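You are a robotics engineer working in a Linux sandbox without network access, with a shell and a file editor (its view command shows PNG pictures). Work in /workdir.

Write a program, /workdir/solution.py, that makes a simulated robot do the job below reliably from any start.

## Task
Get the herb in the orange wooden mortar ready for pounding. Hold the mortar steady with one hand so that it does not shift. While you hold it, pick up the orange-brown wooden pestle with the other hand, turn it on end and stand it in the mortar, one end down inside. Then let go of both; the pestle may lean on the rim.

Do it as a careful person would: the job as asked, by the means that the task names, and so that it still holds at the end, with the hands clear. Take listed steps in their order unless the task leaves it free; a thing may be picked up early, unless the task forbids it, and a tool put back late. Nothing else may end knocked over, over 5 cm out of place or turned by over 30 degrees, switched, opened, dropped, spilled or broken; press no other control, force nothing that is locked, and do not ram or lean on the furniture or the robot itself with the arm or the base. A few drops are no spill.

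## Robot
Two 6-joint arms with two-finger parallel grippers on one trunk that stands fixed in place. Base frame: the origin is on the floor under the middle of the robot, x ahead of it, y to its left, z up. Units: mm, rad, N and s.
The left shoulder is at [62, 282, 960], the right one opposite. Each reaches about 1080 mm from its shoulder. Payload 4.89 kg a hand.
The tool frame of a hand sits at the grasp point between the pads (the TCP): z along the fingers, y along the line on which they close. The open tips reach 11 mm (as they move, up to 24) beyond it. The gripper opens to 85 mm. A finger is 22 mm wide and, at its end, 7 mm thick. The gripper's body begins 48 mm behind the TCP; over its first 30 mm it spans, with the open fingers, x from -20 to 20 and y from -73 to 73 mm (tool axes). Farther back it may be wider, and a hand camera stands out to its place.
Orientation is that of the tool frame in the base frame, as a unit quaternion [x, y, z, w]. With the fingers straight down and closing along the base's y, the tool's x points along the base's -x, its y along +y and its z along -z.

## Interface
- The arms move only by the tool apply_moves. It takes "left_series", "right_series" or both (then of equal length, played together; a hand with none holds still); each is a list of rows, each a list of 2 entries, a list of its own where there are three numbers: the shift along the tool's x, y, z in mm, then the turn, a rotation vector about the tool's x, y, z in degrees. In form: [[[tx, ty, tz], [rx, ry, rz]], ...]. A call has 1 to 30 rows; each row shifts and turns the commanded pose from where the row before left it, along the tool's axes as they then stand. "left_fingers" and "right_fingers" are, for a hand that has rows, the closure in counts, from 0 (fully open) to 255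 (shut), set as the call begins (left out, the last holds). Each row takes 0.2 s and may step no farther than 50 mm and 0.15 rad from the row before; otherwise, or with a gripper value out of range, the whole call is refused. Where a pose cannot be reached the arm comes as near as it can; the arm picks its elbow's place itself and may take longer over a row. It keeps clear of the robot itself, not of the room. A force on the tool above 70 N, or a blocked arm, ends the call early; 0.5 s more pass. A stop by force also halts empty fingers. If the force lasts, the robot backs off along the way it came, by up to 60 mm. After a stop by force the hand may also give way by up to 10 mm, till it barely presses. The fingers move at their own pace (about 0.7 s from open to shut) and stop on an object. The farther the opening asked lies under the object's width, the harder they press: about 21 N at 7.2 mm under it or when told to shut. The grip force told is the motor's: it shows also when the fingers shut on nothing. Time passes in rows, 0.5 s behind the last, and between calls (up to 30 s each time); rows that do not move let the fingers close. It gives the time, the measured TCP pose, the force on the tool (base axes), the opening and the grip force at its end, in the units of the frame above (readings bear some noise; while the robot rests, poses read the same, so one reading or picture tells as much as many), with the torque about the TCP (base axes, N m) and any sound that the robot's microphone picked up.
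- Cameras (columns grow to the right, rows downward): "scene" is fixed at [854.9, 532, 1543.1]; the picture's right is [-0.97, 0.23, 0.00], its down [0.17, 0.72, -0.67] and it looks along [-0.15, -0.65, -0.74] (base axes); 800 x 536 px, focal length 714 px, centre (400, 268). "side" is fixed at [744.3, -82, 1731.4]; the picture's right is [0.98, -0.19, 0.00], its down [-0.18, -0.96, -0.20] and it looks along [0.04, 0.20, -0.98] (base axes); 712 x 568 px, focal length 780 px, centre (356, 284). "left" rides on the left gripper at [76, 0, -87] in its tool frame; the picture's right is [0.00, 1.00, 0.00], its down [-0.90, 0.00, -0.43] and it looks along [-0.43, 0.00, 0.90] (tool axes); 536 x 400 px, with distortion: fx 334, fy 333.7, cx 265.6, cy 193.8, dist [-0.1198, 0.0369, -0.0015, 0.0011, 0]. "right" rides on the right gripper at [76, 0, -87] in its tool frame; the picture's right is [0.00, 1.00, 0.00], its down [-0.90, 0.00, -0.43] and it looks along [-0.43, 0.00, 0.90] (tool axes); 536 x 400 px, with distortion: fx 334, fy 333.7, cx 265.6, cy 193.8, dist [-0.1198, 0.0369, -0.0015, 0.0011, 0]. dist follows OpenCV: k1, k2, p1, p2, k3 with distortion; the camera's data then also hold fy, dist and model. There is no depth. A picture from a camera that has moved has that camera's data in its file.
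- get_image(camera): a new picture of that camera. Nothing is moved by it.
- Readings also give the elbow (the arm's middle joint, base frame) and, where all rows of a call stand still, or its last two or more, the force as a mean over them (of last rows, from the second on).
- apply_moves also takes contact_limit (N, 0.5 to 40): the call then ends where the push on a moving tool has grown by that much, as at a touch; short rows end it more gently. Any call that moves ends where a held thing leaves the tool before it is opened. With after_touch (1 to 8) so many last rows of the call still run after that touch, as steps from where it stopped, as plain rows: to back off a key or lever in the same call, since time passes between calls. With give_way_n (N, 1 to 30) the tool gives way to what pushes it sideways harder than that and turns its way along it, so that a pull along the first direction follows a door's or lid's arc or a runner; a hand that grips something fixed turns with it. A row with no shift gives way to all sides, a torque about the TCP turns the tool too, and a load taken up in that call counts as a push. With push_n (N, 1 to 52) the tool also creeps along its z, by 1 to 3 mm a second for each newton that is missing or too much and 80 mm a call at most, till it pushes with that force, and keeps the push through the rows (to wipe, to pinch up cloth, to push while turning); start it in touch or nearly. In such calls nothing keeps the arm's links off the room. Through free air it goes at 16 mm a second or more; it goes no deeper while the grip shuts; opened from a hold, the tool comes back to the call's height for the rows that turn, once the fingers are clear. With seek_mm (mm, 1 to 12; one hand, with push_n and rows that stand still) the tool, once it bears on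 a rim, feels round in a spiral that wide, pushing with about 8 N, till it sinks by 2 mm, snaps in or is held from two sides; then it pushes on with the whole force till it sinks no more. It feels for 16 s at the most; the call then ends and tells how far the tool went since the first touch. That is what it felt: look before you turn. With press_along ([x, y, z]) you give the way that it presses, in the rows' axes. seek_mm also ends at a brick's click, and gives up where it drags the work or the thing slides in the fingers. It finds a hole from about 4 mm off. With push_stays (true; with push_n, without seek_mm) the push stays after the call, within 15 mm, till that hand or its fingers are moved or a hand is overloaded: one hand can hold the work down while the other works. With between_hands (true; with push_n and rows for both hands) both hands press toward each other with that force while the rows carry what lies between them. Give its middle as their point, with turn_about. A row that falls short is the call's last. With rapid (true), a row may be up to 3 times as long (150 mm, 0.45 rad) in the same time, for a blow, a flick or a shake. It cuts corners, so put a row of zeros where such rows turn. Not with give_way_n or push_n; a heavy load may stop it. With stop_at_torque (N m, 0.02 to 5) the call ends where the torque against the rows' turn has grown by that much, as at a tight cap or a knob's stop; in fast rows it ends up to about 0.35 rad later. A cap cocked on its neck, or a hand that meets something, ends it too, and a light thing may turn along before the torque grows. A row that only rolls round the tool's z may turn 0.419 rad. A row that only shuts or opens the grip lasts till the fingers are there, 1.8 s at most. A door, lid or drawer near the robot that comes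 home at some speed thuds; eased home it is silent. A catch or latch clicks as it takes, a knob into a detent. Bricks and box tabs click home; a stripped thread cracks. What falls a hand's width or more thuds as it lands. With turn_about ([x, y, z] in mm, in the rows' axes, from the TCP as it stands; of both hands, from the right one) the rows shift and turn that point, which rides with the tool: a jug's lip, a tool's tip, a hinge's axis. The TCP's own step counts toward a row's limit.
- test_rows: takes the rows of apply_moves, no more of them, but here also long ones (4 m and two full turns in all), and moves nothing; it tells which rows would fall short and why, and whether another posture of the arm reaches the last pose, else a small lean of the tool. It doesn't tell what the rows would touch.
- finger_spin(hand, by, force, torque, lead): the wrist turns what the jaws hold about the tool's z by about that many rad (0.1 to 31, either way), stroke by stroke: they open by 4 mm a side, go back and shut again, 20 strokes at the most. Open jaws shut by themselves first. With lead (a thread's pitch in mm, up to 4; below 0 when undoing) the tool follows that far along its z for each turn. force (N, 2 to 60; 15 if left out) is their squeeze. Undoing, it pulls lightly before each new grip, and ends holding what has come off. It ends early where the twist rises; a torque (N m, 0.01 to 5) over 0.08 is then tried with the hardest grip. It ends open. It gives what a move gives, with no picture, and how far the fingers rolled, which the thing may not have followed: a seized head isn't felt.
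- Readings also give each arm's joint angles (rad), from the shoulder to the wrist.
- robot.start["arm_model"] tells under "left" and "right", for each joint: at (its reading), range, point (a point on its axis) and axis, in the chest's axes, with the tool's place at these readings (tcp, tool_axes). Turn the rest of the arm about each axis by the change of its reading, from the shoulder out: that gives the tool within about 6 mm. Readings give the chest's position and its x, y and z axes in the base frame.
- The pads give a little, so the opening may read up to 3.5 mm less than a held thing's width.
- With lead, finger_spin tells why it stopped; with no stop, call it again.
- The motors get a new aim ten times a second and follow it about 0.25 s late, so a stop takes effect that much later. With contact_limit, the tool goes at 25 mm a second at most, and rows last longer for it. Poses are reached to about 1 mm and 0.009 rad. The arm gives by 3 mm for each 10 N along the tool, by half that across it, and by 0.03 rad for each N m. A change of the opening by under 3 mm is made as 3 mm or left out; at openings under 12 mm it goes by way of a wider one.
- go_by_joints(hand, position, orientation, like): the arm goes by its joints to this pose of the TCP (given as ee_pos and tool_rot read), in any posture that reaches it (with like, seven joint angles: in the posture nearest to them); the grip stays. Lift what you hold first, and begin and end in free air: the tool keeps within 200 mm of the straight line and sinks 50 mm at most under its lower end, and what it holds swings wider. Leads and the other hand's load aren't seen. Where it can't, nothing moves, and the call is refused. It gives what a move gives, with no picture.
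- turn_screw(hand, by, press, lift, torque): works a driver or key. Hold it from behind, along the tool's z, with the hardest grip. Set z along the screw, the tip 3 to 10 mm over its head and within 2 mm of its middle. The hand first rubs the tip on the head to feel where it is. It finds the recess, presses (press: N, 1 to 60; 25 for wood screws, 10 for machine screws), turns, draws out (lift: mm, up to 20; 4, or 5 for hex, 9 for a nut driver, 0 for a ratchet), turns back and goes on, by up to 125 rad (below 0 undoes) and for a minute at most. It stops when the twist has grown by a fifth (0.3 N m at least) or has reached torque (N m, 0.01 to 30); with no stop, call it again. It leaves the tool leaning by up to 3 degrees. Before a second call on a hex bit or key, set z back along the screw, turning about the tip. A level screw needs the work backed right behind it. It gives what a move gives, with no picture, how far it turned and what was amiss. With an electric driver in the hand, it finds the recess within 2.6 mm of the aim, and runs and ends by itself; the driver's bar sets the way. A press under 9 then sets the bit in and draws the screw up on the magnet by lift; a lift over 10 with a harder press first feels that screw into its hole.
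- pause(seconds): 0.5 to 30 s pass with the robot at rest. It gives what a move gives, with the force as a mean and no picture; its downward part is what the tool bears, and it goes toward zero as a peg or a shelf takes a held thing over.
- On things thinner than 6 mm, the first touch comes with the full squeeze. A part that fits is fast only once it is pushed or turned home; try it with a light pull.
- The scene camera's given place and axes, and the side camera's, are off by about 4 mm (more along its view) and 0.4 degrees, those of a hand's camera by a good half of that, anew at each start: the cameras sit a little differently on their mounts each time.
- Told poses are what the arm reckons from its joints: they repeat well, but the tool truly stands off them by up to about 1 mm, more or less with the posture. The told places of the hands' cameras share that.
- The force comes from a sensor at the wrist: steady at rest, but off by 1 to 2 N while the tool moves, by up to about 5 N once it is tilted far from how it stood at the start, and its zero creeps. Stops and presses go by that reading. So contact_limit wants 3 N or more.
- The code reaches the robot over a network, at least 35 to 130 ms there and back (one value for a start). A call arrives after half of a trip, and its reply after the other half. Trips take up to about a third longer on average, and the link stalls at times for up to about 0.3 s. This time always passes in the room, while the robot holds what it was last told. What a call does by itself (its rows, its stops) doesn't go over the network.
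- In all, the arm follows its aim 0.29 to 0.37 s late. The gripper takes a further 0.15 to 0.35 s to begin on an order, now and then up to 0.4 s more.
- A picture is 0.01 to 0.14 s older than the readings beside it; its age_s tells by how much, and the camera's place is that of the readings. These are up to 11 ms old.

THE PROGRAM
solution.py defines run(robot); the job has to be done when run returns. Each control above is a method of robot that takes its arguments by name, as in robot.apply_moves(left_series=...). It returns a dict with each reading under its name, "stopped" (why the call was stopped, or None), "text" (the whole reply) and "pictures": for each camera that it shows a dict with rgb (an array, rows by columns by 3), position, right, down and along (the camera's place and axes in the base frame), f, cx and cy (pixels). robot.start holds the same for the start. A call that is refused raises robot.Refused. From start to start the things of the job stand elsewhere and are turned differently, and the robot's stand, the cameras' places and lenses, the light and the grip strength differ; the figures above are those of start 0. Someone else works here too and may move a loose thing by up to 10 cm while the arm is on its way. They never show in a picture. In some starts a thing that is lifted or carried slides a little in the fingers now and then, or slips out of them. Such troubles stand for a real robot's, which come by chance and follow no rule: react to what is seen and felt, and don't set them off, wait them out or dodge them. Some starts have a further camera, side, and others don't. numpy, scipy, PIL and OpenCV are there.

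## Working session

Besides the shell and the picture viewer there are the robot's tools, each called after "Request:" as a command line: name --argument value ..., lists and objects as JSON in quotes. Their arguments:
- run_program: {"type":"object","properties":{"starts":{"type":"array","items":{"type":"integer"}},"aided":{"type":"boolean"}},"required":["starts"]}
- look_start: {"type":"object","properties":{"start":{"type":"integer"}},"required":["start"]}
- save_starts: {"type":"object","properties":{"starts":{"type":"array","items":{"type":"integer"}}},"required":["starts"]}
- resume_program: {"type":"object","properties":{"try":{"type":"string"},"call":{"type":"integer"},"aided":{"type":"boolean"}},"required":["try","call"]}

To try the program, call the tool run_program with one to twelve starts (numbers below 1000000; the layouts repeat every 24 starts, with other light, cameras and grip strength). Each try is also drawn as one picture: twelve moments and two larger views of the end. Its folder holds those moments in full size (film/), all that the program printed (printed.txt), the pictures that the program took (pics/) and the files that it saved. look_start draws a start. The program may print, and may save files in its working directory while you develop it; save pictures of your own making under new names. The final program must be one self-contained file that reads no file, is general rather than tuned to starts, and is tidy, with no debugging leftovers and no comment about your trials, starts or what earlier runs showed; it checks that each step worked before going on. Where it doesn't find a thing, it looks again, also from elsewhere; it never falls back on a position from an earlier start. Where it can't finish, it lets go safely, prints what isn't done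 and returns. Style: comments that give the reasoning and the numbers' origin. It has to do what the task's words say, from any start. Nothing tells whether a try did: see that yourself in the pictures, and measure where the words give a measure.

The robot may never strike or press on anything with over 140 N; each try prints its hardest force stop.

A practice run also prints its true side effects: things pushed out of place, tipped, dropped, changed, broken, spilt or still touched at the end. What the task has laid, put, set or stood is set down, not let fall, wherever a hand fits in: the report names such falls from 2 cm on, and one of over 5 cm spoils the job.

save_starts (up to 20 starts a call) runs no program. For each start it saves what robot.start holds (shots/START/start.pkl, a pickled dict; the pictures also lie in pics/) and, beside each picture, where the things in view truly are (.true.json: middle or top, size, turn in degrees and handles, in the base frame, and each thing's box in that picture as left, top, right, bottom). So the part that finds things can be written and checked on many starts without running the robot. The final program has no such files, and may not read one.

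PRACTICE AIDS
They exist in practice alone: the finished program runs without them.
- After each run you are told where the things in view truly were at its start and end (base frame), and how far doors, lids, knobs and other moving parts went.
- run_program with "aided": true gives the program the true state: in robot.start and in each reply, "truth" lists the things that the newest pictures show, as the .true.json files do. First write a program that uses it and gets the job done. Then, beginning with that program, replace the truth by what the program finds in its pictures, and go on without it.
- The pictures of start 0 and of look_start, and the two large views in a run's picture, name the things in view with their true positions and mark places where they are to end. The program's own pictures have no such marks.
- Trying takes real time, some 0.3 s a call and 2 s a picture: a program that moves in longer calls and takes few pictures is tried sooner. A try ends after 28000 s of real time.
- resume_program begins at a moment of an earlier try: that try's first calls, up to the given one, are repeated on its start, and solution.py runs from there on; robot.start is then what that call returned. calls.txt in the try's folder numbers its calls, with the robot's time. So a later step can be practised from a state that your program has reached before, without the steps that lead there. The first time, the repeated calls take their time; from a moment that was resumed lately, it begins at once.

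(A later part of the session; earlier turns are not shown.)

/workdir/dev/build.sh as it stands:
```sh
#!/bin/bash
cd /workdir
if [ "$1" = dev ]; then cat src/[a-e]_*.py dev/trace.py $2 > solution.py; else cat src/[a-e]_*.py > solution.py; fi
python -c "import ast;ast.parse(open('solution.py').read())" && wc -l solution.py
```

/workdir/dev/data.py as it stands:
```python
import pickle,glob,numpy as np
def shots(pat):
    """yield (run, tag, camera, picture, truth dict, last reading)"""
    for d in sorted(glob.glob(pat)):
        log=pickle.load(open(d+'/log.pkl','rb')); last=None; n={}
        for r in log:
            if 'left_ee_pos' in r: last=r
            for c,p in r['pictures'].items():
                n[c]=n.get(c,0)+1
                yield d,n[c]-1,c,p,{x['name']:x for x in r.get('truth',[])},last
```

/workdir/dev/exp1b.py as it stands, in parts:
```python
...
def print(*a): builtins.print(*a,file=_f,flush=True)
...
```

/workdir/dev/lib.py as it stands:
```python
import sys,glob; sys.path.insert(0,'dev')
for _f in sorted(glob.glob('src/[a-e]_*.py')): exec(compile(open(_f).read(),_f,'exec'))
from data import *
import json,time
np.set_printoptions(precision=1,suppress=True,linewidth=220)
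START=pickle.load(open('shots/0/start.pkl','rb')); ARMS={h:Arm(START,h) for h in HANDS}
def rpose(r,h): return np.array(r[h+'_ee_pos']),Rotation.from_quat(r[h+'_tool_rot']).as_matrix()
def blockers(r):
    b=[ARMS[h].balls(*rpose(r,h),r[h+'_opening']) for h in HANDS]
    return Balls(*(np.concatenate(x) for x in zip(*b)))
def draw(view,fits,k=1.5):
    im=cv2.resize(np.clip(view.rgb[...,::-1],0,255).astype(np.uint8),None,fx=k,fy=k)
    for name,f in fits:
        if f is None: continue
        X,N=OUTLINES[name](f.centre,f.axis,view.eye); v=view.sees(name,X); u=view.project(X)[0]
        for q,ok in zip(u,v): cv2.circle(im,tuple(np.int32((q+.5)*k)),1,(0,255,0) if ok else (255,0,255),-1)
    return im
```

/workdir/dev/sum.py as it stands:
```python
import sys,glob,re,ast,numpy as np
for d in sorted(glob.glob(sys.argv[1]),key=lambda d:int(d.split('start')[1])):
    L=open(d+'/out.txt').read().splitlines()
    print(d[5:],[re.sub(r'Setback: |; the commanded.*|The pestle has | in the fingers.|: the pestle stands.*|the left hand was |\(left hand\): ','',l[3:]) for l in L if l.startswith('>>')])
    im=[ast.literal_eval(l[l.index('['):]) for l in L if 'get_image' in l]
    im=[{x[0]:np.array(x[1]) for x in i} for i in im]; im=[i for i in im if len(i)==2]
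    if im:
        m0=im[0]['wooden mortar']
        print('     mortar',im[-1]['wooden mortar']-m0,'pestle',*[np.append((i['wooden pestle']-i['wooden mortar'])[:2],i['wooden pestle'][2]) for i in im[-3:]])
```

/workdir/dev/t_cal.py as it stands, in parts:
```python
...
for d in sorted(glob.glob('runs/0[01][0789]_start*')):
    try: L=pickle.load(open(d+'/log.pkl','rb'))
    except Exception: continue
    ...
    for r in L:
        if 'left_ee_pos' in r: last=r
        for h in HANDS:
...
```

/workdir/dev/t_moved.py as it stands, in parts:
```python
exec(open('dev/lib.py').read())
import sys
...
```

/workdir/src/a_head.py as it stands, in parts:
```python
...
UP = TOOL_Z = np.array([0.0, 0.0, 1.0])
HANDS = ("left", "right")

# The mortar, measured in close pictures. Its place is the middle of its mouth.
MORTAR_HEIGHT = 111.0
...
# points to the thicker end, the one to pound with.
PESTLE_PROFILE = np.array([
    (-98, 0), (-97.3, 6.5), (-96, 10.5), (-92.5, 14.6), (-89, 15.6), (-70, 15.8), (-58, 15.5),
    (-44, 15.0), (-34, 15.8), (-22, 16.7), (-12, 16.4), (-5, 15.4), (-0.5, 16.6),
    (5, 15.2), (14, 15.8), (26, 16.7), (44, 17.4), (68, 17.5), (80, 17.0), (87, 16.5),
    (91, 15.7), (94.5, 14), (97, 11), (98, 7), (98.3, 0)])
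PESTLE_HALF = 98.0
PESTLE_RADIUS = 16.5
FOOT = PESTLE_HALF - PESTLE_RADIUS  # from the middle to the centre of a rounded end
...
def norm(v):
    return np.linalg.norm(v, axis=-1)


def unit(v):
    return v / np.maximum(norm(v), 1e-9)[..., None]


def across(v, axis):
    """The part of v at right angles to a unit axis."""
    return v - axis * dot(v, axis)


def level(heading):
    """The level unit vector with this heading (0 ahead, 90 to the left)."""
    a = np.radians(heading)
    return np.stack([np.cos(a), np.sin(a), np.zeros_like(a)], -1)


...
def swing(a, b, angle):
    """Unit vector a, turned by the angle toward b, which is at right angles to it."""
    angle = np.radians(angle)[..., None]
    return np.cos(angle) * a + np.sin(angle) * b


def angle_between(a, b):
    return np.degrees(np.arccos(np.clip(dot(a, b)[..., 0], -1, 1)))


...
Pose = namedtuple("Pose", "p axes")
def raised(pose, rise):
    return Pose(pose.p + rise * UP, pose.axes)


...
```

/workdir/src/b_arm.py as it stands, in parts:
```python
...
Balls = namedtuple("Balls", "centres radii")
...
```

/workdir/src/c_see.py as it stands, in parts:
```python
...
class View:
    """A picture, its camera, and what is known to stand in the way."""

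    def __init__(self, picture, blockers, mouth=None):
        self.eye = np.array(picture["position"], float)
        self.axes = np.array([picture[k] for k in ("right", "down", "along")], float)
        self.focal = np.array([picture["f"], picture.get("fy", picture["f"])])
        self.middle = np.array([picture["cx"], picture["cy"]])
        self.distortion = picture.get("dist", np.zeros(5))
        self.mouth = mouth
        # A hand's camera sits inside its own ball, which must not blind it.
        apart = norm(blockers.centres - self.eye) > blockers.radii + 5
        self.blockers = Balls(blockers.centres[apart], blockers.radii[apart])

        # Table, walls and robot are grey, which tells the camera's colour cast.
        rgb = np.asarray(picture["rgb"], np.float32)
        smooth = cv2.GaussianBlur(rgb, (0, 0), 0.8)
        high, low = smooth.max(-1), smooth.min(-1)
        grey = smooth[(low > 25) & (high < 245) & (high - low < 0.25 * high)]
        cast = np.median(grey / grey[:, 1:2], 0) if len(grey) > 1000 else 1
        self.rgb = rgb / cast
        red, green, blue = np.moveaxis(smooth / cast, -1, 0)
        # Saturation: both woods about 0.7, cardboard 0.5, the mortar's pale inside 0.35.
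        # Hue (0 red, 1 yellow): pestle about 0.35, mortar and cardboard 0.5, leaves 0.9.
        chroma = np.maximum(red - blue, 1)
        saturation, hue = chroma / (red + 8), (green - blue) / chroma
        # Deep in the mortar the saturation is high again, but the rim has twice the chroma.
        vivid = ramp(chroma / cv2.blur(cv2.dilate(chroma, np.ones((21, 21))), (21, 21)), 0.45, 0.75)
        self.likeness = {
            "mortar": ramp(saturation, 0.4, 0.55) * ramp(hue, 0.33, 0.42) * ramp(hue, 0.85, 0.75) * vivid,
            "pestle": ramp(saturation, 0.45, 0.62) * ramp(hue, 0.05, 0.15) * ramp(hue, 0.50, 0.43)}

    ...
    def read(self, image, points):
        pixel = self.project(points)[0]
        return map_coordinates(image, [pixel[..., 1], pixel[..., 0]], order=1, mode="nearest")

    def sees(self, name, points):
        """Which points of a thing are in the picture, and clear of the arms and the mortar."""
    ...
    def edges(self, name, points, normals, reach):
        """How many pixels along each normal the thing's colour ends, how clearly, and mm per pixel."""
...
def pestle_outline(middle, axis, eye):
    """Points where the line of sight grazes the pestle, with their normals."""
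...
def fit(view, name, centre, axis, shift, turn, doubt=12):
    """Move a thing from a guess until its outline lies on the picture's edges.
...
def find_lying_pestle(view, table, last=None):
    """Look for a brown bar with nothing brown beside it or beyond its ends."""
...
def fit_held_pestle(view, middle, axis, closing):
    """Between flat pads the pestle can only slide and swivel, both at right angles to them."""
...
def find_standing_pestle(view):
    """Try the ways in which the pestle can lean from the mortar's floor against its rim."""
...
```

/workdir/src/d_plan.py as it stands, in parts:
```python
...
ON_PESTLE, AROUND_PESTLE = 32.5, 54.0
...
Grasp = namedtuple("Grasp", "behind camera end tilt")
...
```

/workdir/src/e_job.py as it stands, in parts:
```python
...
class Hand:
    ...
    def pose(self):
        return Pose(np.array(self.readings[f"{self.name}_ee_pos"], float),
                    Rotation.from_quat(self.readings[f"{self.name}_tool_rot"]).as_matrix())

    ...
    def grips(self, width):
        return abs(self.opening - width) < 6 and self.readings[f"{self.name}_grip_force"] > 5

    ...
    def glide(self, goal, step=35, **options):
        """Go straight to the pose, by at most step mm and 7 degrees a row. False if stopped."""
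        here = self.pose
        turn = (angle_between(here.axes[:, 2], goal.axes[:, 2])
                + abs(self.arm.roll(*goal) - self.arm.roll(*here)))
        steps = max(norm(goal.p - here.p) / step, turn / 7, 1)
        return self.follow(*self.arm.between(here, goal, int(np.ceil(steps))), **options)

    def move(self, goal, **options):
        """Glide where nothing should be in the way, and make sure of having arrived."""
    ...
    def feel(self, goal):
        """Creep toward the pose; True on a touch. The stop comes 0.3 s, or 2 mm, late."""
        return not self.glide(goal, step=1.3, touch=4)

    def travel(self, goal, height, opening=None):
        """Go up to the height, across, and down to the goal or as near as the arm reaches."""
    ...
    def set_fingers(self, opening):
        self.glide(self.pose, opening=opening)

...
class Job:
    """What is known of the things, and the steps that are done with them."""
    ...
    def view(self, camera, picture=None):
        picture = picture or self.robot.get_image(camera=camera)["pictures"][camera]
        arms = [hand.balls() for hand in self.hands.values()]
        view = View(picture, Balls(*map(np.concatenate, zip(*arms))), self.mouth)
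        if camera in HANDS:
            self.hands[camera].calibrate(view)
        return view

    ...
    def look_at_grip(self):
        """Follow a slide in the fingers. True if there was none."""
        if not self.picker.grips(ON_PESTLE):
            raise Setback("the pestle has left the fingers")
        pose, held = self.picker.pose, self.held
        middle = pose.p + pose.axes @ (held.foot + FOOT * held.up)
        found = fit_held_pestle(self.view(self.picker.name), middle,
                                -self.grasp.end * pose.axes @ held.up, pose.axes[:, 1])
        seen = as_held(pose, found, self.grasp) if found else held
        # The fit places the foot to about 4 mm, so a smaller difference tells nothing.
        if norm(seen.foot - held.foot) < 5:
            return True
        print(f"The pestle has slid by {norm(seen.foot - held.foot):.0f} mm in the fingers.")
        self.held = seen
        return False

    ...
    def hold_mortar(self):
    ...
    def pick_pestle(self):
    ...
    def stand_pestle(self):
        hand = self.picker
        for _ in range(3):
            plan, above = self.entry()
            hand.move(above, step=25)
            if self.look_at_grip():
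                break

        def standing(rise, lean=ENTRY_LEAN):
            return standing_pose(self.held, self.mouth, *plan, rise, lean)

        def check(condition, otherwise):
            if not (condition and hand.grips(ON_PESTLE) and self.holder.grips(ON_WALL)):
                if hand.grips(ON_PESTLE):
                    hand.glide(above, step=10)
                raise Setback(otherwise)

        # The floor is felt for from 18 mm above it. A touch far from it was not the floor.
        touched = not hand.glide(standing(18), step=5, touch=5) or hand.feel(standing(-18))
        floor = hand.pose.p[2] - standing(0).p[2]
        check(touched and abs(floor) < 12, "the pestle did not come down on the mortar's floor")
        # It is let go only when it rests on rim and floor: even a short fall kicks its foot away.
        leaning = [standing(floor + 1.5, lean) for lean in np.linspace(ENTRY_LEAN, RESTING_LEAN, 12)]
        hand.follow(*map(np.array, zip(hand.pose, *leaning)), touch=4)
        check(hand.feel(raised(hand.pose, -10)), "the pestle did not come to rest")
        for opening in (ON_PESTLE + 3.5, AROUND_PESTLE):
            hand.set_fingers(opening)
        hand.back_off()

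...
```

```bash
cd /workdir; cat > dev/t_held.py <<'E'
exec(open('dev/lib.py').read())
class R: pass
def replay(d):
    L=pickle.load(open(d+'/log.pkl','rb')); rb=R(); rb.start=L[0]; job=Job(rb)
    for i,r in enumerate(L):
        if 'left_ee_pos' in r: job.readings.update(r)
        T={x['name']:x for x in r.get('truth',[])}
        if 'wooden mortar' in T: job.mouth=np.array(T['wooden mortar']['centre'])+[0,0,56]
        for c,p in r['pictures'].items():
            if c in HANDS: yield job,i,c,job.view(c,p),T
if __name__=='__main__':
  ims=[]
  for s in (58,46,57):
    k=0
    for job,i,c,v,T in replay(f'runs/012_start{s}'):
        h=job.hands['left']
        if c=='left' and 'wooden pestle' in T and T['wooden pestle']['centre'][2]>850:
            tr=np.array(T['wooden pestle']['centre']); pose=h.pose
            if h.grips(ON_PESTLE):
                if k: continue
                k=1; f=fit_held_pestle(v,tr,pose.axes@[.78,0,.62],pose.axes[:,1])
            else: f=find_standing_pestle(v)
            print(s,i,f.centre-tr,(f.centre-tr)@v.axes.T,norm(tr-v.eye),f.axis*100,f[2:])
            ims.append(draw(v,[('pestle',f)],1))
  cv2.imwrite('pics/held.png',np.vstack([np.hstack(ims[0::2]),np.hstack(ims[1::2])]))
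E
python dev/t_held.py
```

```text
58 23 [ 1.7 -7.8 -3.7] [-0.4 -2.4  8.4] 133.871966769569 [ -6.6  -7.5 -99.5] (np.float64(0.8831168831168831), np.float64(0.5230769230769231), np.float64(0.5882095181546573))
58 34 [ 2.  -6.  -0.9] [-0.7 -0.9  6.3] 201.65872455638845 [ -5.2 -28.3 -95.8] (np.float64(1.0), np.float64(0.49264705882352944), np.float64(0.2805791597250927))
46 23 [ 3.5 -4.7 -0.4] [-0.1  0.8  5.8] 129.26307916873682 [ -7.2  -7.5 -99.5] (np.float64(0.8777777777777778), np.float64(0.6076923076923076), np.float64(0.6225455861692817))
46 36 [ 2.9 -7.6  1.1] [-1.2  1.2  8. ] 199.9165683728287 [ -2.  -38.2 -92.4] (np.float64(1.0), np.float64(0.4852941176470588), np.float64(0.2649372879739479))
57 23 [ 2.1 -6.3 -2.5] [ 0.1 -1.4  6.9] 129.15419473375604 [ -4.1 -12.9 -99.1] (np.float64(0.8450704225352113), np.float64(0.46153846153846156), np.float64(0.6316492131904241))
57 34 [  5.1 -11.2  -1.4] [-0.8 -0.4 12.3] 195.1979975688138 [ -3.3 -30.6 -95.1] (np.float64(0.9384615384615385), np.float64(0.4485294117647059), np.float64(0.32071079872911))
```

View /workdir/pics/held.png

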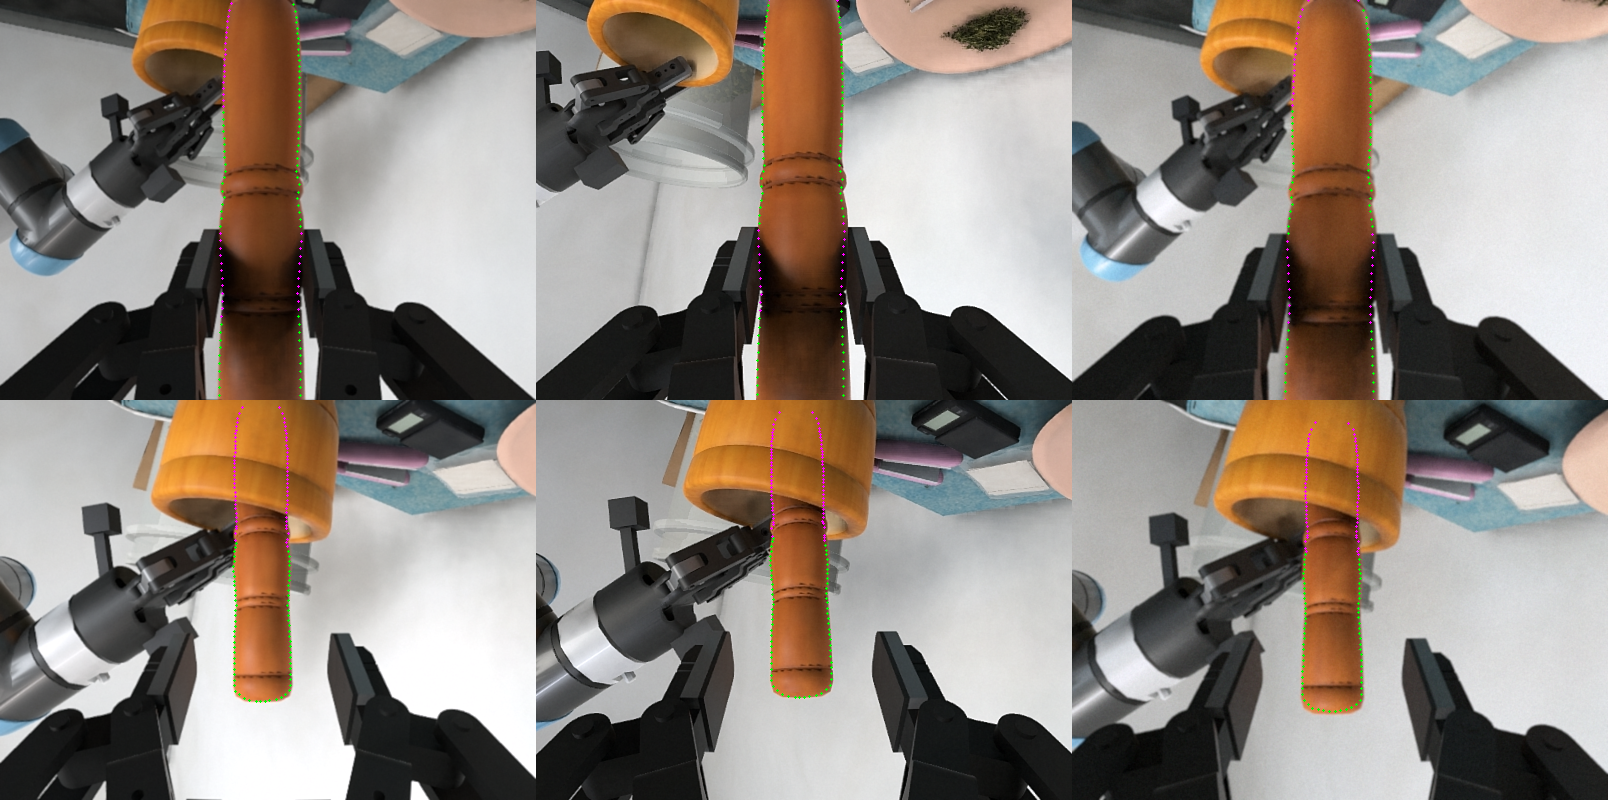

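```bash
cd /workdir; cat > dev/t_held2.py <<'E'
exec(open('dev/t_held.py').read().split("if __name__")[0])
res={'lying':[],'held':[],'stand':[]}
for d in sorted(glob.glob('runs/012_*')):
    for job,i,c,v,T in replay(d):
        h=job.hands['left']
        if c!='left' or 'wooden pestle' not in T or i==0: continue
        tr=np.array(T['wooden pestle']['centre']); pose=h.pose
        kind='lying' if tr[2]<800 else 'held' if h.grips(ON_PESTLE) else 'stand'
        ax={'lying':level(16.),'held':pose.axes@[.78,0,.62],'stand':-swing(UP,unit(across(tr-job.mouth,UP)),15.)}[kind]
        if kind=='lying': tr=tr+[0,0,.5]
        side=unit(np.cross(ax,tr-v.eye)); W=np.eye(3)*30-29.9*np.outer(side,side)
        dep=np.cross(side,ax)
        f=fit(v,'pestle',tr,unit(ax),W,np.eye(3)*2+300*np.outer(dep,dep),doubt=4)
        X,N=pestle_outline(f.centre,f.axis,v.eye); ok=v.sees('pestle',X); X,N=X[ok],N[ok]
        off,cl,sc=v.edges('pestle',X,N,5); g=cl>.2
        res[kind].append(np.stack([(X-f.centre)@f.axis,off*sc,off,N@side],1)[g])
for k,r in res.items():
    r=np.concatenate(r); print(k)
    b=np.arange(-99,100,6)
    np.set_printoptions(precision=1,linewidth=250)
    if k=='lying': print('   ',' '.join('%4d'%x for x in b[:-1]+3))
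    for sg in (1,-1):
        print('   ',' '.join('%4.1f'%np.median(q) if len(q:=r[(r[:,0]>=a)&(r[:,0]<a+6)&(r[:,3]*sg>0),1])>3 else '   .' for a in b[:-1]))
E
python dev/t_held2.py
```

```text
lying
     -96  -90  -84  -78  -72  -66  -60  -54  -48  -42  -36  -30  -24  -18  -12   -6    0    6   12   18   24   30   36   42   48   54   60   66   72   78   84   90   96
    -1.4 -0.4 -0.2 -0.1 -0.1 -0.2 -0.2 -0.3 -0.4 -0.5 -0.5 -0.5 -0.5 -0.3 -0.3 -0.3 -0.1  0.1 -0.3 -0.3 -0.3 -0.4 -0.4 -0.3 -0.2 -0.1 -0.1 -0.1 -0.1 -0.3 -0.4 -0.1 -0.1
    -1.4 -0.8 -0.3 -0.5 -0.3 -0.2 -0.1 -0.1 -0.1 -0.3 -0.5 -0.4 -0.3 -0.1 -0.0  0.0 -0.2 -0.0 -0.3 -0.4 -0.5 -0.5 -0.4 -0.3 -0.3 -0.3 -0.2 -0.2 -0.2 -0.2 -0.1 -0.1  0.1
held
       .    .    . -0.3 -0.4 -0.5 -0.5 -0.6 -0.6    .    .    .    . -0.7 -0.6 -0.6 -0.4 -0.5 -0.8 -0.8 -0.9 -0.9 -0.7 -0.7 -0.7 -0.7 -0.6 -0.7 -0.7 -0.7    .    .    .
       .    .    . -0.5 -1.0 -1.3 -1.4 -1.6 -1.3 -0.6    .    .    .  0.0 -0.2 -0.5 -0.3 -0.2 -0.5 -0.5 -0.7 -0.7 -0.7 -0.7 -0.8 -0.8 -0.7 -1.0 -1.3 -1.7 -1.9    .    .
stand
    -1.1 -0.0 -0.1 -0.2 -0.4 -0.5 -0.4 -0.5 -0.6 -0.7 -0.7 -0.6 -0.5 -0.3 -0.2 -0.1    .    .    .    .    .    .    .    .    .    .    .    .    .    .    .    .    .
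    -1.1 -0.2 -0.4 -0.3 -0.3 -0.4 -0.4 -0.4 -0.5 -0.4 -0.6 -0.7 -0.4 -0.4 -0.4    .    .    .    .    .    .    .    .    .    .    .    .    .    .    .    .    .    .
```

```bash
cd /workdir; cat > dev/t_slide.py <<'E'
exec(open('dev/lib.py').read())
for d in sorted(glob.glob(sys.argv[1])):
    L=pickle.load(open(d+'/log.pkl','rb')); last=None; line=''; lie=None; grip=False; ref=None
    for r in L:
        if 'left_ee_pos' in r:
            last=r; g=abs(r['left_opening']-32.5)<3 and r['left_grip_force']>5
            if g and not grip and lie is not None:
                P,A=rpose(r,'left'); ref=(lie-P)@A; ax=level(16.)@A; B=np.array([ax,np.cross(ax,[0,1,0])]); line+=' | grip'
            grip=g
        T={x['name']:x for x in r.get('truth',[])}
        if 'wooden pestle' in T and r['pictures']:
            c=np.array(T['wooden pestle']['centre'])
            if not grip and c[2]<800: lie=c+[0,0,.5]
            elif grip and ref is not None:
                P,A=rpose(last,'left'); line+=' %s'%(B@((c-P)@A-ref)).round(0)
    print(d[5:],line)
E
python dev/t_slide.py 'runs/01[02]_*'
```

```text
010_start3  | grip [ 1. -0.] [ 0. -0.]
010_start46  | grip [0. 5.] [1. 5.]
010_start47  | grip [3. 5.] [2. 5.]
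010_start48  | grip | grip [2. 2.] [3. 2.]
010_start49  | grip [1. 1.] [3. 1.]
010_start50  | grip | grip [2. 6.] [1. 6.] [2. 6.]
010_start51  | grip [2. 2.] [1. 3.]
010_start52  | grip | grip | grip | grip [0. 1.] [5. 1.]
010_start53  | grip [0. 3.] [-0.  3.]
010_start54  | grip [ 4. -1.] [ 4. -1.]
010_start55  | grip [ 0. -0.] [ 1. -0.]
010_start56  | grip [-1. -0.] [-0.  0.]
012_start46  | grip [-0.  1.] [-0.  1.] [-0.  1.] [5. 1.]
012_start47  | grip [ 2. -0.] [ 4. -0.] [ 4. -0.] [ 4. -0.]
012_start48  | grip [0. 0.] [1. 0.] [0. 0.]
012_start51  | grip [1. 1.] [1. 2.] [2. 2.]
012_start52  | grip | grip [3. 4.] [3. 4.] [3. 4.]
012_start57  | grip [-0.  4.] [-0.  4.] [2. 5.]
012_start58  | grip [-0.  1.] [0. 1.] [4. 0.]
012_start59  | grip [0. 1.] [-0.  2.] [-0.  2.] [ 2. -0.]
```

```bash
cd /workdir; python - <<'E'
s=open('src/a_head.py').read()
a=s.index('PESTLE_PROFILE = np.array(['); b=s.index('PESTLE_HALF =')
s=s[:a]+'''PESTLE_PROFILE = np.array([
    (-96.8, 0), (-96.2, 6.5), (-95, 10.3), (-92, 14.2), (-88.5, 15.3), (-70, 15.5), (-58, 15.1),
    (-44, 14.5), (-34, 15.2), (-22, 16.3), (-12, 16.1), (-5, 15.2), (-0.5, 16.4),
    (5, 15.0), (14, 15.3), (26, 16.1), (44, 16.9), (68, 17.1), (80, 16.6), (87, 16.2),
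    (91, 15.5), (94.5, 13.9), (97, 11), (98, 7), (98.3, 0)])
'''+s[b:]
open('src/a_head.py','w').write(s)
E
cat > dev/t_held3.py <<'E'
exec(open('dev/t_held.py').read().split("if __name__")[0])
import os
if not os.path.exists('/tmp/heldviews.pkl'):
    out=[]
    for d in sorted(glob.glob('runs/01[02]_*')):
        for job,i,c,v,T in replay(d):
            h=job.hands['left']
            if 'wooden pestle' not in T or i==0: continue
            tr=np.array(T['wooden pestle']['centre'])
            kind='lying' if tr[2]<800 else 'held' if h.grips(ON_PESTLE) else 'stand'
            if c=='left' or kind=='stand': out.append((d[5:],i,c,kind,v.__dict__,tuple(h.pose),tr))
    pickle.dump([(a,b,c,k,{**v,'blockers':tuple(v['blockers'])},p,t) for a,b,c,k,v,p,t in out],open('/tmp/heldviews.pkl','wb'))
res={}
for d,i,c,kind,vd,pose,tr in pickle.load(open('/tmp/heldviews.pkl','rb')):
    v=View.__new__(View); v.__dict__.update(vd); v.blockers=Balls(*v.blockers); pose=Pose(*pose)
    if kind=='held':
        up=-unit(np.array([.766,0,.643])); f=fit_held_pestle(v,pose.p+pose.axes@(np.array([86.,0,86.5])+FOOT*up),-pose.axes@up,pose.axes[:,1])
        if f: 
            ax=f.axis@pose.axes; e=(f.centre-tr)@pose.axes; r=[e@-up,e@np.cross(-up,[0,1,0]),np.degrees(np.arctan2(ax[2],ax[0]))-40,f.support,f.misfit]
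            if len(sys.argv)>1: print(d,i,np.round(r,1))
    elif kind=='stand': f=find_standing_pestle(v); r=f and [*(f.centre-tr),angle_between(f.axis,-UP),f.support,f.misfit]
    else:
        if i>16: continue
        f=find_lying_pestle(v,750.); r=f and [*(f.centre-tr),f.support,f.misfit]
    if not f: print('miss',d,i,c,kind); continue
    res.setdefault((kind,c),[]).append(r)
np.set_printoptions(precision=2)
for k,r in res.items(): r=np.array(r); print(k,len(r),'mean',r.mean(0),'sd',r.std(0),'max',np.abs(r).max(0))
E
time python dev/t_held3.py v
```

```text
010_start3 21 [-1.6  1.7 -3.9  0.9  0.6]
010_start3 23 [-1.1  1.2 -4.7  0.9  0.5]
010_start46 21 [-4.5  2.   4.1  0.8  0.7]
010_start46 23 [-0.   1.4  4.   0.9  0.6]
010_start47 21 [1.  2.1 8.7 0.9 0.6]
010_start47 23 [2.4 4.2 3.7 0.9 0.7]
010_start48 33 [-0.8  4.  -2.3  0.9  0.7]
010_start48 35 [-2.3  3.5 -2.   0.9  0.6]
010_start49 21 [-1.1  4.3 -1.3  0.8  0.7]
010_start49 23 [-2.4  2.3 -1.8  1.   0.6]
010_start50 34 [-0.5  1.5  0.7  0.9  0.6]
010_start50 36 [0.4 0.7 0.5 0.9 0.6]
010_start50 38 [-0.5  1.5  0.7  0.9  0.6]
010_start51 21 [-0.3  4.1  0.9  0.8  0.7]
010_start51 23 [-0.6  3.   1.2  0.9  0.5]
010_start52 64 [ 2.   3.4 -1.9  0.9  0.5]
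010_start52 66 [ 1.2  2.1 -3.6  1.   0.5]
010_start53 21 [1.  0.5 2.5 0.8 0.6]
010_start53 23 [ 2.7  3.2 -1.8  0.9  0.7]
010_start54 21 [-0.8  5.4 -3.1  0.9  0.6]
010_start54 23 [-1.3  3.9 -4.   0.9  0.6]
010_start55 21 [ 0.8  3.6 -3.1  0.9  0.6]
010_start55 23 [-4.3  3.  -3.7  0.9  0.6]
010_start56 21 [-0.1  4.3 -4.7  0.8  0.7]
010_start56 23 [-0.6  3.4 -3.5  0.9  0.6]
012_start46 23 [-3.8  3.2 -2.3  0.9  0.6]
012_start46 25 [-0.5  1.9 -1.4  0.9  0.6]
012_start46 27 [-0.3  2.8 -1.3  0.9  0.6]
012_start47 23 [-2.5  5.3 -5.5  0.8  0.7]
012_start47 25 [ 2.2  3.8 -4.8  0.9  0.6]
012_start47 27 [ 1.5  3.6 -4.2  0.9  0.6]
012_start48 23 [-10.9   6.2  -1.    0.9   0.7]
012_start48 25 [-3.3  3.7 -4.   0.9  0.7]
012_start51 23 [-1.3  3.8 -0.7  0.9  0.8]
012_start51 25 [-1.2  3.2 -0.7  1.   0.5]
012_start52 40 [-1.   4.6  1.3  0.8  0.7]
012_start52 42 [-0.7  3.6  0.7  0.9  0.7]
012_start57 23 [-4.8  4.1  2.2  0.8  0.6]
012_start57 25 [2.6 1.8 0.6 1.  0.6]
012_start58 23 [ 2.4  4.1 -2.9  0.9  0.6]
012_start58 25 [ 1.9  3.4 -3.6  0.9  0.6]
012_start59 23 [ 0.2  2.6 -2.7  0.9  0.7]
012_start59 25 [ 0.8  1.1 -0.3  0.9  0.6]
012_start59 27 [ 0.8  1.2 -0.6  0.9  0.5]
('lying', 'left') 40 mean [0.04 0.46 0.18 1.   0.23] sd [1.07 0.69 0.61 0.01 0.07] max [2.51 1.93 1.49 1.   0.38]
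('held', 'left') 44 mean [-0.66  3.05 -1.13  0.89  0.62] sd [2.45 1.3  2.88 0.04 0.06] max [10.88  6.24  8.69  0.96  0.75]
('stand', 'left') 20 mean [ 0.89 -3.31  0.38 19.29  0.99  0.28] sd [1.74 2.52 2.07 5.42 0.02 0.08] max [ 6.49 11.29  6.97 40.74  1.    0.41]
('stand', 'right') 20 mean [ 0.92  1.1  -1.55 13.71  0.98  0.38] sd [1.47 2.05 0.96 4.97 0.02 0.05] max [ 4.53  5.9   3.08 32.08  1.    0.45]
real	1m20.129s
user	1m16.927s
sys	0m3.347s
```

```bash
cd /workdir; python - <<'E'
def sub(path, old, new):
    s=open(path).read(); assert s.count(old)==1,(path,old,s.count(old)); open(path,'w').write(s.replace(old,new))
sub('src/e_job.py','''        # The fit places the foot to about 4 mm, so a smaller difference tells nothing.
        if norm(seen.foot - held.foot) < 5:
            return True
        print(f"The pestle has slid by {norm(seen.foot - held.foot):.0f} mm in the fingers.")
''','''        # The fit places the foot to about 5 mm, so a smaller difference tells nothing.
        if norm(seen.foot - held.foot) < 6:
            return True
        print(f"The pestle's end is seen {norm(seen.foot - held.foot):.0f} mm off; the hand allows for it.")
''')
sub('src/e_job.py','abs(floor) < 12','abs(floor) < 17')
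sub('src/e_job.py','''        # The floor is felt for from 18 mm above it. A touch far from it was not the floor.
        touched = not hand.glide(standing(18), step=5, touch=5) or hand.feel(standing(-18))''','''        # The floor is felt for from 20 mm above it. A touch far from it was not the floor.
        touched = not hand.glide(standing(20), step=5, touch=5) or hand.feel(standing(-18))''')
E
cat > dev/harness.py <<'E'


# ---- development: the robot first displaces a thing, then the job runs from the stale start pictures
_job_run = _run
def _run(robot):
    import os
    n = int(os.getcwd().split('start')[-1].split('/')[0]) if 'start' in os.getcwd() else int(open('/workdir/dev/case').read())
    what, dx, dy, turn = CASES[n]
    job = Job(robot); job.survey()
    home = {h: job.hands[h].pose for h in HANDS}
    if what == 'mortar':
        job.hold_mortar(); h = job.holder
        h.move(raised(h.pose, 6), step=3); h.move(Pose(h.pose.p + [dx, dy, 0], h.pose.axes), step=10); h.feel(raised(h.pose, -10))
        h.set_fingers(36); h.glide(raised(h.pose, 50), step=10)
    else:
        h = job.picker = job.hands['left']; job.holder = job.hands['right']
        pg = globals()['plan_grasp']; globals()['plan_grasp'] = lambda *a: (1, Grasp(0, 1 if turn >= -10 else -1, 1, 20 if abs(turn) < 50 else 0))
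        job.pick_pestle(); globals()['plan_grasp'] = pg
        Rz = Rotation.from_euler('z', turn, degrees=True).as_matrix()
        h.move(Pose(h.pose.p + [dx, dy, 0], Rz @ h.pose.axes), step=10); h.feel(raised(h.pose, -55))
        h.set_fingers(42); h.glide(raised(h.pose, 100), step=10)
    h.travel(home[h.name], 980, opening=85)
    robot.get_image(camera='scene')
    print('CASE', CASES[n])
    latest = dict(job.readings); init = Job.__init__
    def patched(self, robot):
        init(self, robot)
        sv = self.survey
        def survey(): sv(); self.readings.update(latest)
        self.survey = survey
    Job.__init__ = patched
    _job_run(robot)
E
cat > dev/cases.py <<'E'
CASES = {60: ('pestle', -18, -84, 0), 61: ('pestle', -60, 70, -30), 62: ('pestle', -95, 0, 30), 63: ('mortar', -23, 78, 0),
         64: ('mortar', -100, 0, 0), 65: ('mortar', -60, 50, 0), 66: ('pestle', -90, 40, 90), 67: ('pestle', -80, 10, 175)}
E
cat dev/cases.py dev/harness.py > dev/h_all.py; dev/build.sh dev dev/h_all.py; sed -i 's/The pestle has | in the fingers.|/The pestle.s end is seen |; the hand allows for it.|/' dev/sum.py; grep -n "getcwd\|cwd" runs/012_start46/printed.txt; python - <<'E'
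import pickle
L=pickle.load(open('/workdir/runs/012_start46/log.pkl','rb')); print(L[0].keys())
E
```

```text
1086 solution.py
dict_keys(['stopped', 'text', 'time_s', 'left_ee_pos', 'left_tool_rot', 'left_wrist_force', 'left_wrist_torque', 'left_opening', 'left_grip_force', 'left_joint angles', 'left_elbow', 'right_ee_pos', 'right_tool_rot', 'right_wrist_force', 'right_wrist_torque', 'right_opening', 'right_grip_force', 'right_joint angles', 'right_elbow', 'chest position', 'chest axes', 'truth', 'pictures', 'arm_model'])
```

```bash
cd /workdir; cp solution.py /tmp/sol_h.py; cat > solution.py <<'E'
import os
def run(robot):
    print(os.getcwd(), robot.start['left_ee_pos'])
E
```

```text
(no output)
```

Request:
run_program --starts '[60,61,62,63,64,65,66,67]' --aided true

```text
start 60: the program ran to its end; ended at 0 s after 0 calls; force stops 0; side effects: none; picture: runs/013_start60/film.png
truly, at the start (base frame, mm): wooden mortar middle [896.0, -74.0, 805.0], turned -90.0 degrees; wooden pestle middle [913.0, 127.0, 766.0], turned 16.0 degrees; mortar top [896.0, -74.0, 776.0], turned -90.0 degrees; sealer plug middle [625.0, -179.0, 654.0], turned 0.0 degrees
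truly, at the end (base frame, mm): wooden mortar middle [896.0, -74.0, 805.0], turned -90.0 degrees; wooden pestle middle [913.0, 127.0, 766.0], turned 16.0 degrees; mortar top [896.0, -74.0, 776.0], turned -90.0 degrees; sealer plug middle [625.0, -179.0, 654.0], turned 0.0 degrees
/workdir/runs/013_start60 [618.4, 261.1, 1028.8]

start 61: the program ran to its end; ended at 0 s after 0 calls; force stops 0; side effects: none; picture: runs/013_start61/film.png
truly, at the start (base frame, mm): wooden mortar middle [896.0, -124.0, 805.0], turned -90.0 degrees; wooden pestle middle [913.0, 77.0, 766.0], turned 16.0 degrees; mortar top [896.0, -124.0, 776.0], turned -90.0 degrees; sealer plug middle [625.0, -229.0, 654.0], turned 0.0 degrees
truly, at the end (base frame, mm): wooden mortar middle [896.0, -124.0, 805.0], turned -90.0 degrees; wooden pestle middle [913.0, 77.0, 766.0], turned 16.0 degrees; mortar top [896.0, -124.0, 776.0], turned -90.0 degrees; sealer plug middle [625.0, -229.0, 654.0], turned 0.0 degrees
/workdir/runs/013_start61 [608.5, 236.8, 1066.1]

start 62: the program ran to its end; ended at 0 s after 0 calls; force stops 0; side effects: none; picture: runs/013_start62/film.png
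truly, at the start (base frame, mm): wooden mortar middle [946.0, -124.0, 805.0], turned -90.0 degrees; wooden pestle middle [963.0, 77.0, 766.0], turned 16.0 degrees; mortar top [946.0, -124.0, 776.0], turned -90.0 degrees; sealer plug middle [675.0, -229.0, 654.0], turned 0.0 degrees
truly, at the end (base frame, mm): wooden mortar middle [946.0, -124.0, 805.0], turned -90.0 degrees; wooden pestle middle [963.0, 77.0, 766.0], turned 16.0 degrees; mortar top [946.0, -124.0, 776.0], turned -90.0 degrees; sealer plug middle [675.0, -229.0, 654.0], turned 0.0 degrees
/workdir/runs/013_start62 [590.5, 261.2, 1087.3]

start 63: the program ran to its end; ended at 0 s after 0 calls; force stops 0; side effects: none; picture: runs/013_start63/film.png
truly, at the start (base frame, mm): wooden mortar middle [946.0, -124.0, 805.0], turned -90.0 degrees; wooden pestle middle [963.0, 77.0, 766.0], turned 16.0 degrees; mortar top [946.0, -124.0, 776.0], turned -90.0 degrees; sealer plug middle [675.0, -229.0, 654.0], turned 0.0 degrees; spare plastic liner sheet middle [915.0, 471.0, 749.0], its own corners [[805.0, 556.0, 749.0], [805.0, 386.0, 749.0], [1025.0, 386.0, 750.0], [1025.0, 556.0, 749.0]], 100% lying open
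truly, at the end (base frame, mm): wooden mortar middle [946.0, -124.0, 805.0], turned -90.0 degrees; wooden pestle middle [963.0, 77.0, 766.0], turned 16.0 degrees; mortar top [946.0, -124.0, 776.0], turned -90.0 degrees; sealer plug middle [675.0, -229.0, 654.0], turned 0.0 degrees; spare plastic liner sheet middle [915.0, 471.0, 749.0], its own corners [[805.0, 556.0, 749.0], [805.0, 386.0, 749.0], [1025.0, 386.0, 750.0], [1025.0, 556.0, 749.0]], 100% lying open
/workdir/runs/013_start63 [673.4, 312.0, 1076.2]

start 64: the program ran to its end; ended at 0 s after 0 calls; force stops 0; side effects: none; picture: runs/013_start64/film.png
truly, at the start (base frame, mm): wooden mortar middle [946.0, -124.0, 805.0], turned -90.0 degrees; wooden pestle middle [963.0, 77.0, 766.0], turned 16.0 degrees; mortar top [946.0, -124.0, 776.0], turned -90.0 degrees; sealer plug middle [675.0, -229.0, 654.0], turned 0.0 degrees; sealer power key middle [1018.0, -202.0, 770.0], slid to -0.0 (shut 0.0, open 2.0)
truly, at the end (base frame, mm): wooden mortar middle [946.0, -124.0, 805.0], turned -90.0 degrees; wooden pestle middle [963.0, 77.0, 766.0], turned 16.0 degrees; mortar top [946.0, -124.0, 776.0], turned -90.0 degrees; sealer plug middle [675.0, -229.0, 654.0], turned 0.0 degrees; sealer power key middle [1018.0, -202.0, 770.0], slid to -0.0 (shut 0.0, open 2.0)
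truly, parts that move: sealer power key slides from 0 (shut) to 2 (open) mm: -0 at the start, -0 to -0 on the way, -0 at the end
/workdir/runs/013_start64 [583.7, 261.9, 1076.2]

start 65: the program ran to its end; ended at 0 s after 0 calls; force stops 0; side effects: none; picture: runs/013_start65/film.png
truly, at the start (base frame, mm): wooden mortar middle [946.0, -124.0, 805.0], turned -90.0 degrees; wooden pestle middle [963.0, 77.0, 766.0], turned 16.0 degrees; mortar top [946.0, -124.0, 776.0], turned -90.0 degrees; sealer plug middle [675.0, -229.0, 654.0], turned 0.0 degrees
truly, at the end (base frame, mm): wooden mortar middle [946.0, -124.0, 805.0], turned -90.0 degrees; wooden pestle middle [963.0, 77.0, 766.0], turned 16.0 degrees; mortar top [946.0, -124.0, 776.0], turned -90.0 degrees; sealer plug middle [675.0, -229.0, 654.0], turned 0.0 degrees
/workdir/runs/013_start65 [510.9, 230.4, 1040.3]

start 66: the program ran to its end; ended at 0 s after 0 calls; force stops 0; side effects: none; picture: runs/013_start66/film.png
truly, at the start (base frame, mm): wooden mortar middle [946.0, -124.0, 805.0], turned -90.0 degrees; wooden pestle middle [963.0, 77.0, 766.0], turned 16.0 degrees; mortar top [946.0, -124.0, 776.0], turned -90.0 degrees; sealer plug middle [675.0, -229.0, 654.0], turned 0.0 degrees
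truly, at the end (base frame, mm): wooden mortar middle [946.0, -124.0, 805.0], turned -90.0 degrees; wooden pestle middle [963.0, 77.0, 766.0], turned 16.0 degrees; mortar top [946.0, -124.0, 776.0], turned -90.0 degrees; sealer plug middle [675.0, -229.0, 654.0], turned 0.0 degrees
/workdir/runs/013_start66 [635.9, 192.1, 1021.8]

start 67: the program ran to its end; ended at 0 s after 0 calls; force stops 0; side effects: none; picture: runs/013_start67/film.png
truly, at the start (base frame, mm): wooden mortar middle [946.0, -124.0, 805.0], turned -90.0 degrees; wooden pestle middle [963.0, 77.0, 766.0], turned 16.0 degrees; mortar top [946.0, -124.0, 776.0], turned -90.0 degrees; sealer plug middle [675.0, -229.0, 654.0], turned 0.0 degrees
truly, at the end (base frame, mm): wooden mortar middle [946.0, -124.0, 805.0], turned -90.0 degrees; wooden pestle middle [963.0, 77.0, 766.0], turned 16.0 degrees; mortar top [946.0, -124.0, 776.0], turned -90.0 degrees; sealer plug middle [675.0, -229.0, 654.0], turned 0.0 degrees
/workdir/runs/013_start67 [534.3, 169.2, 1064.2]
```

```bash
cd /workdir; cat > dev/cases.py <<'E'
CASES = {60: ('mortar', -23, 78, 0), 61: ('pestle', -18, -84, 0), 62: ('pestle', -95, 0, 30), 63: ('mortar', -100, 0, 0),
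         64: ('mortar', -60, 50, 0), 65: ('pestle', -60, 70, -30), 66: ('pestle', -120, 40, 90), 67: ('pestle', -140, 10, 175)}
E
sed -i 's/20 if abs(turn) < 50 else 0/20 if abs(turn) < 50 else 12/' dev/harness.py; cat dev/cases.py dev/harness.py > dev/h_all.py; dev/build.sh dev dev/h_all.py
```

```text
1086 solution.py
```

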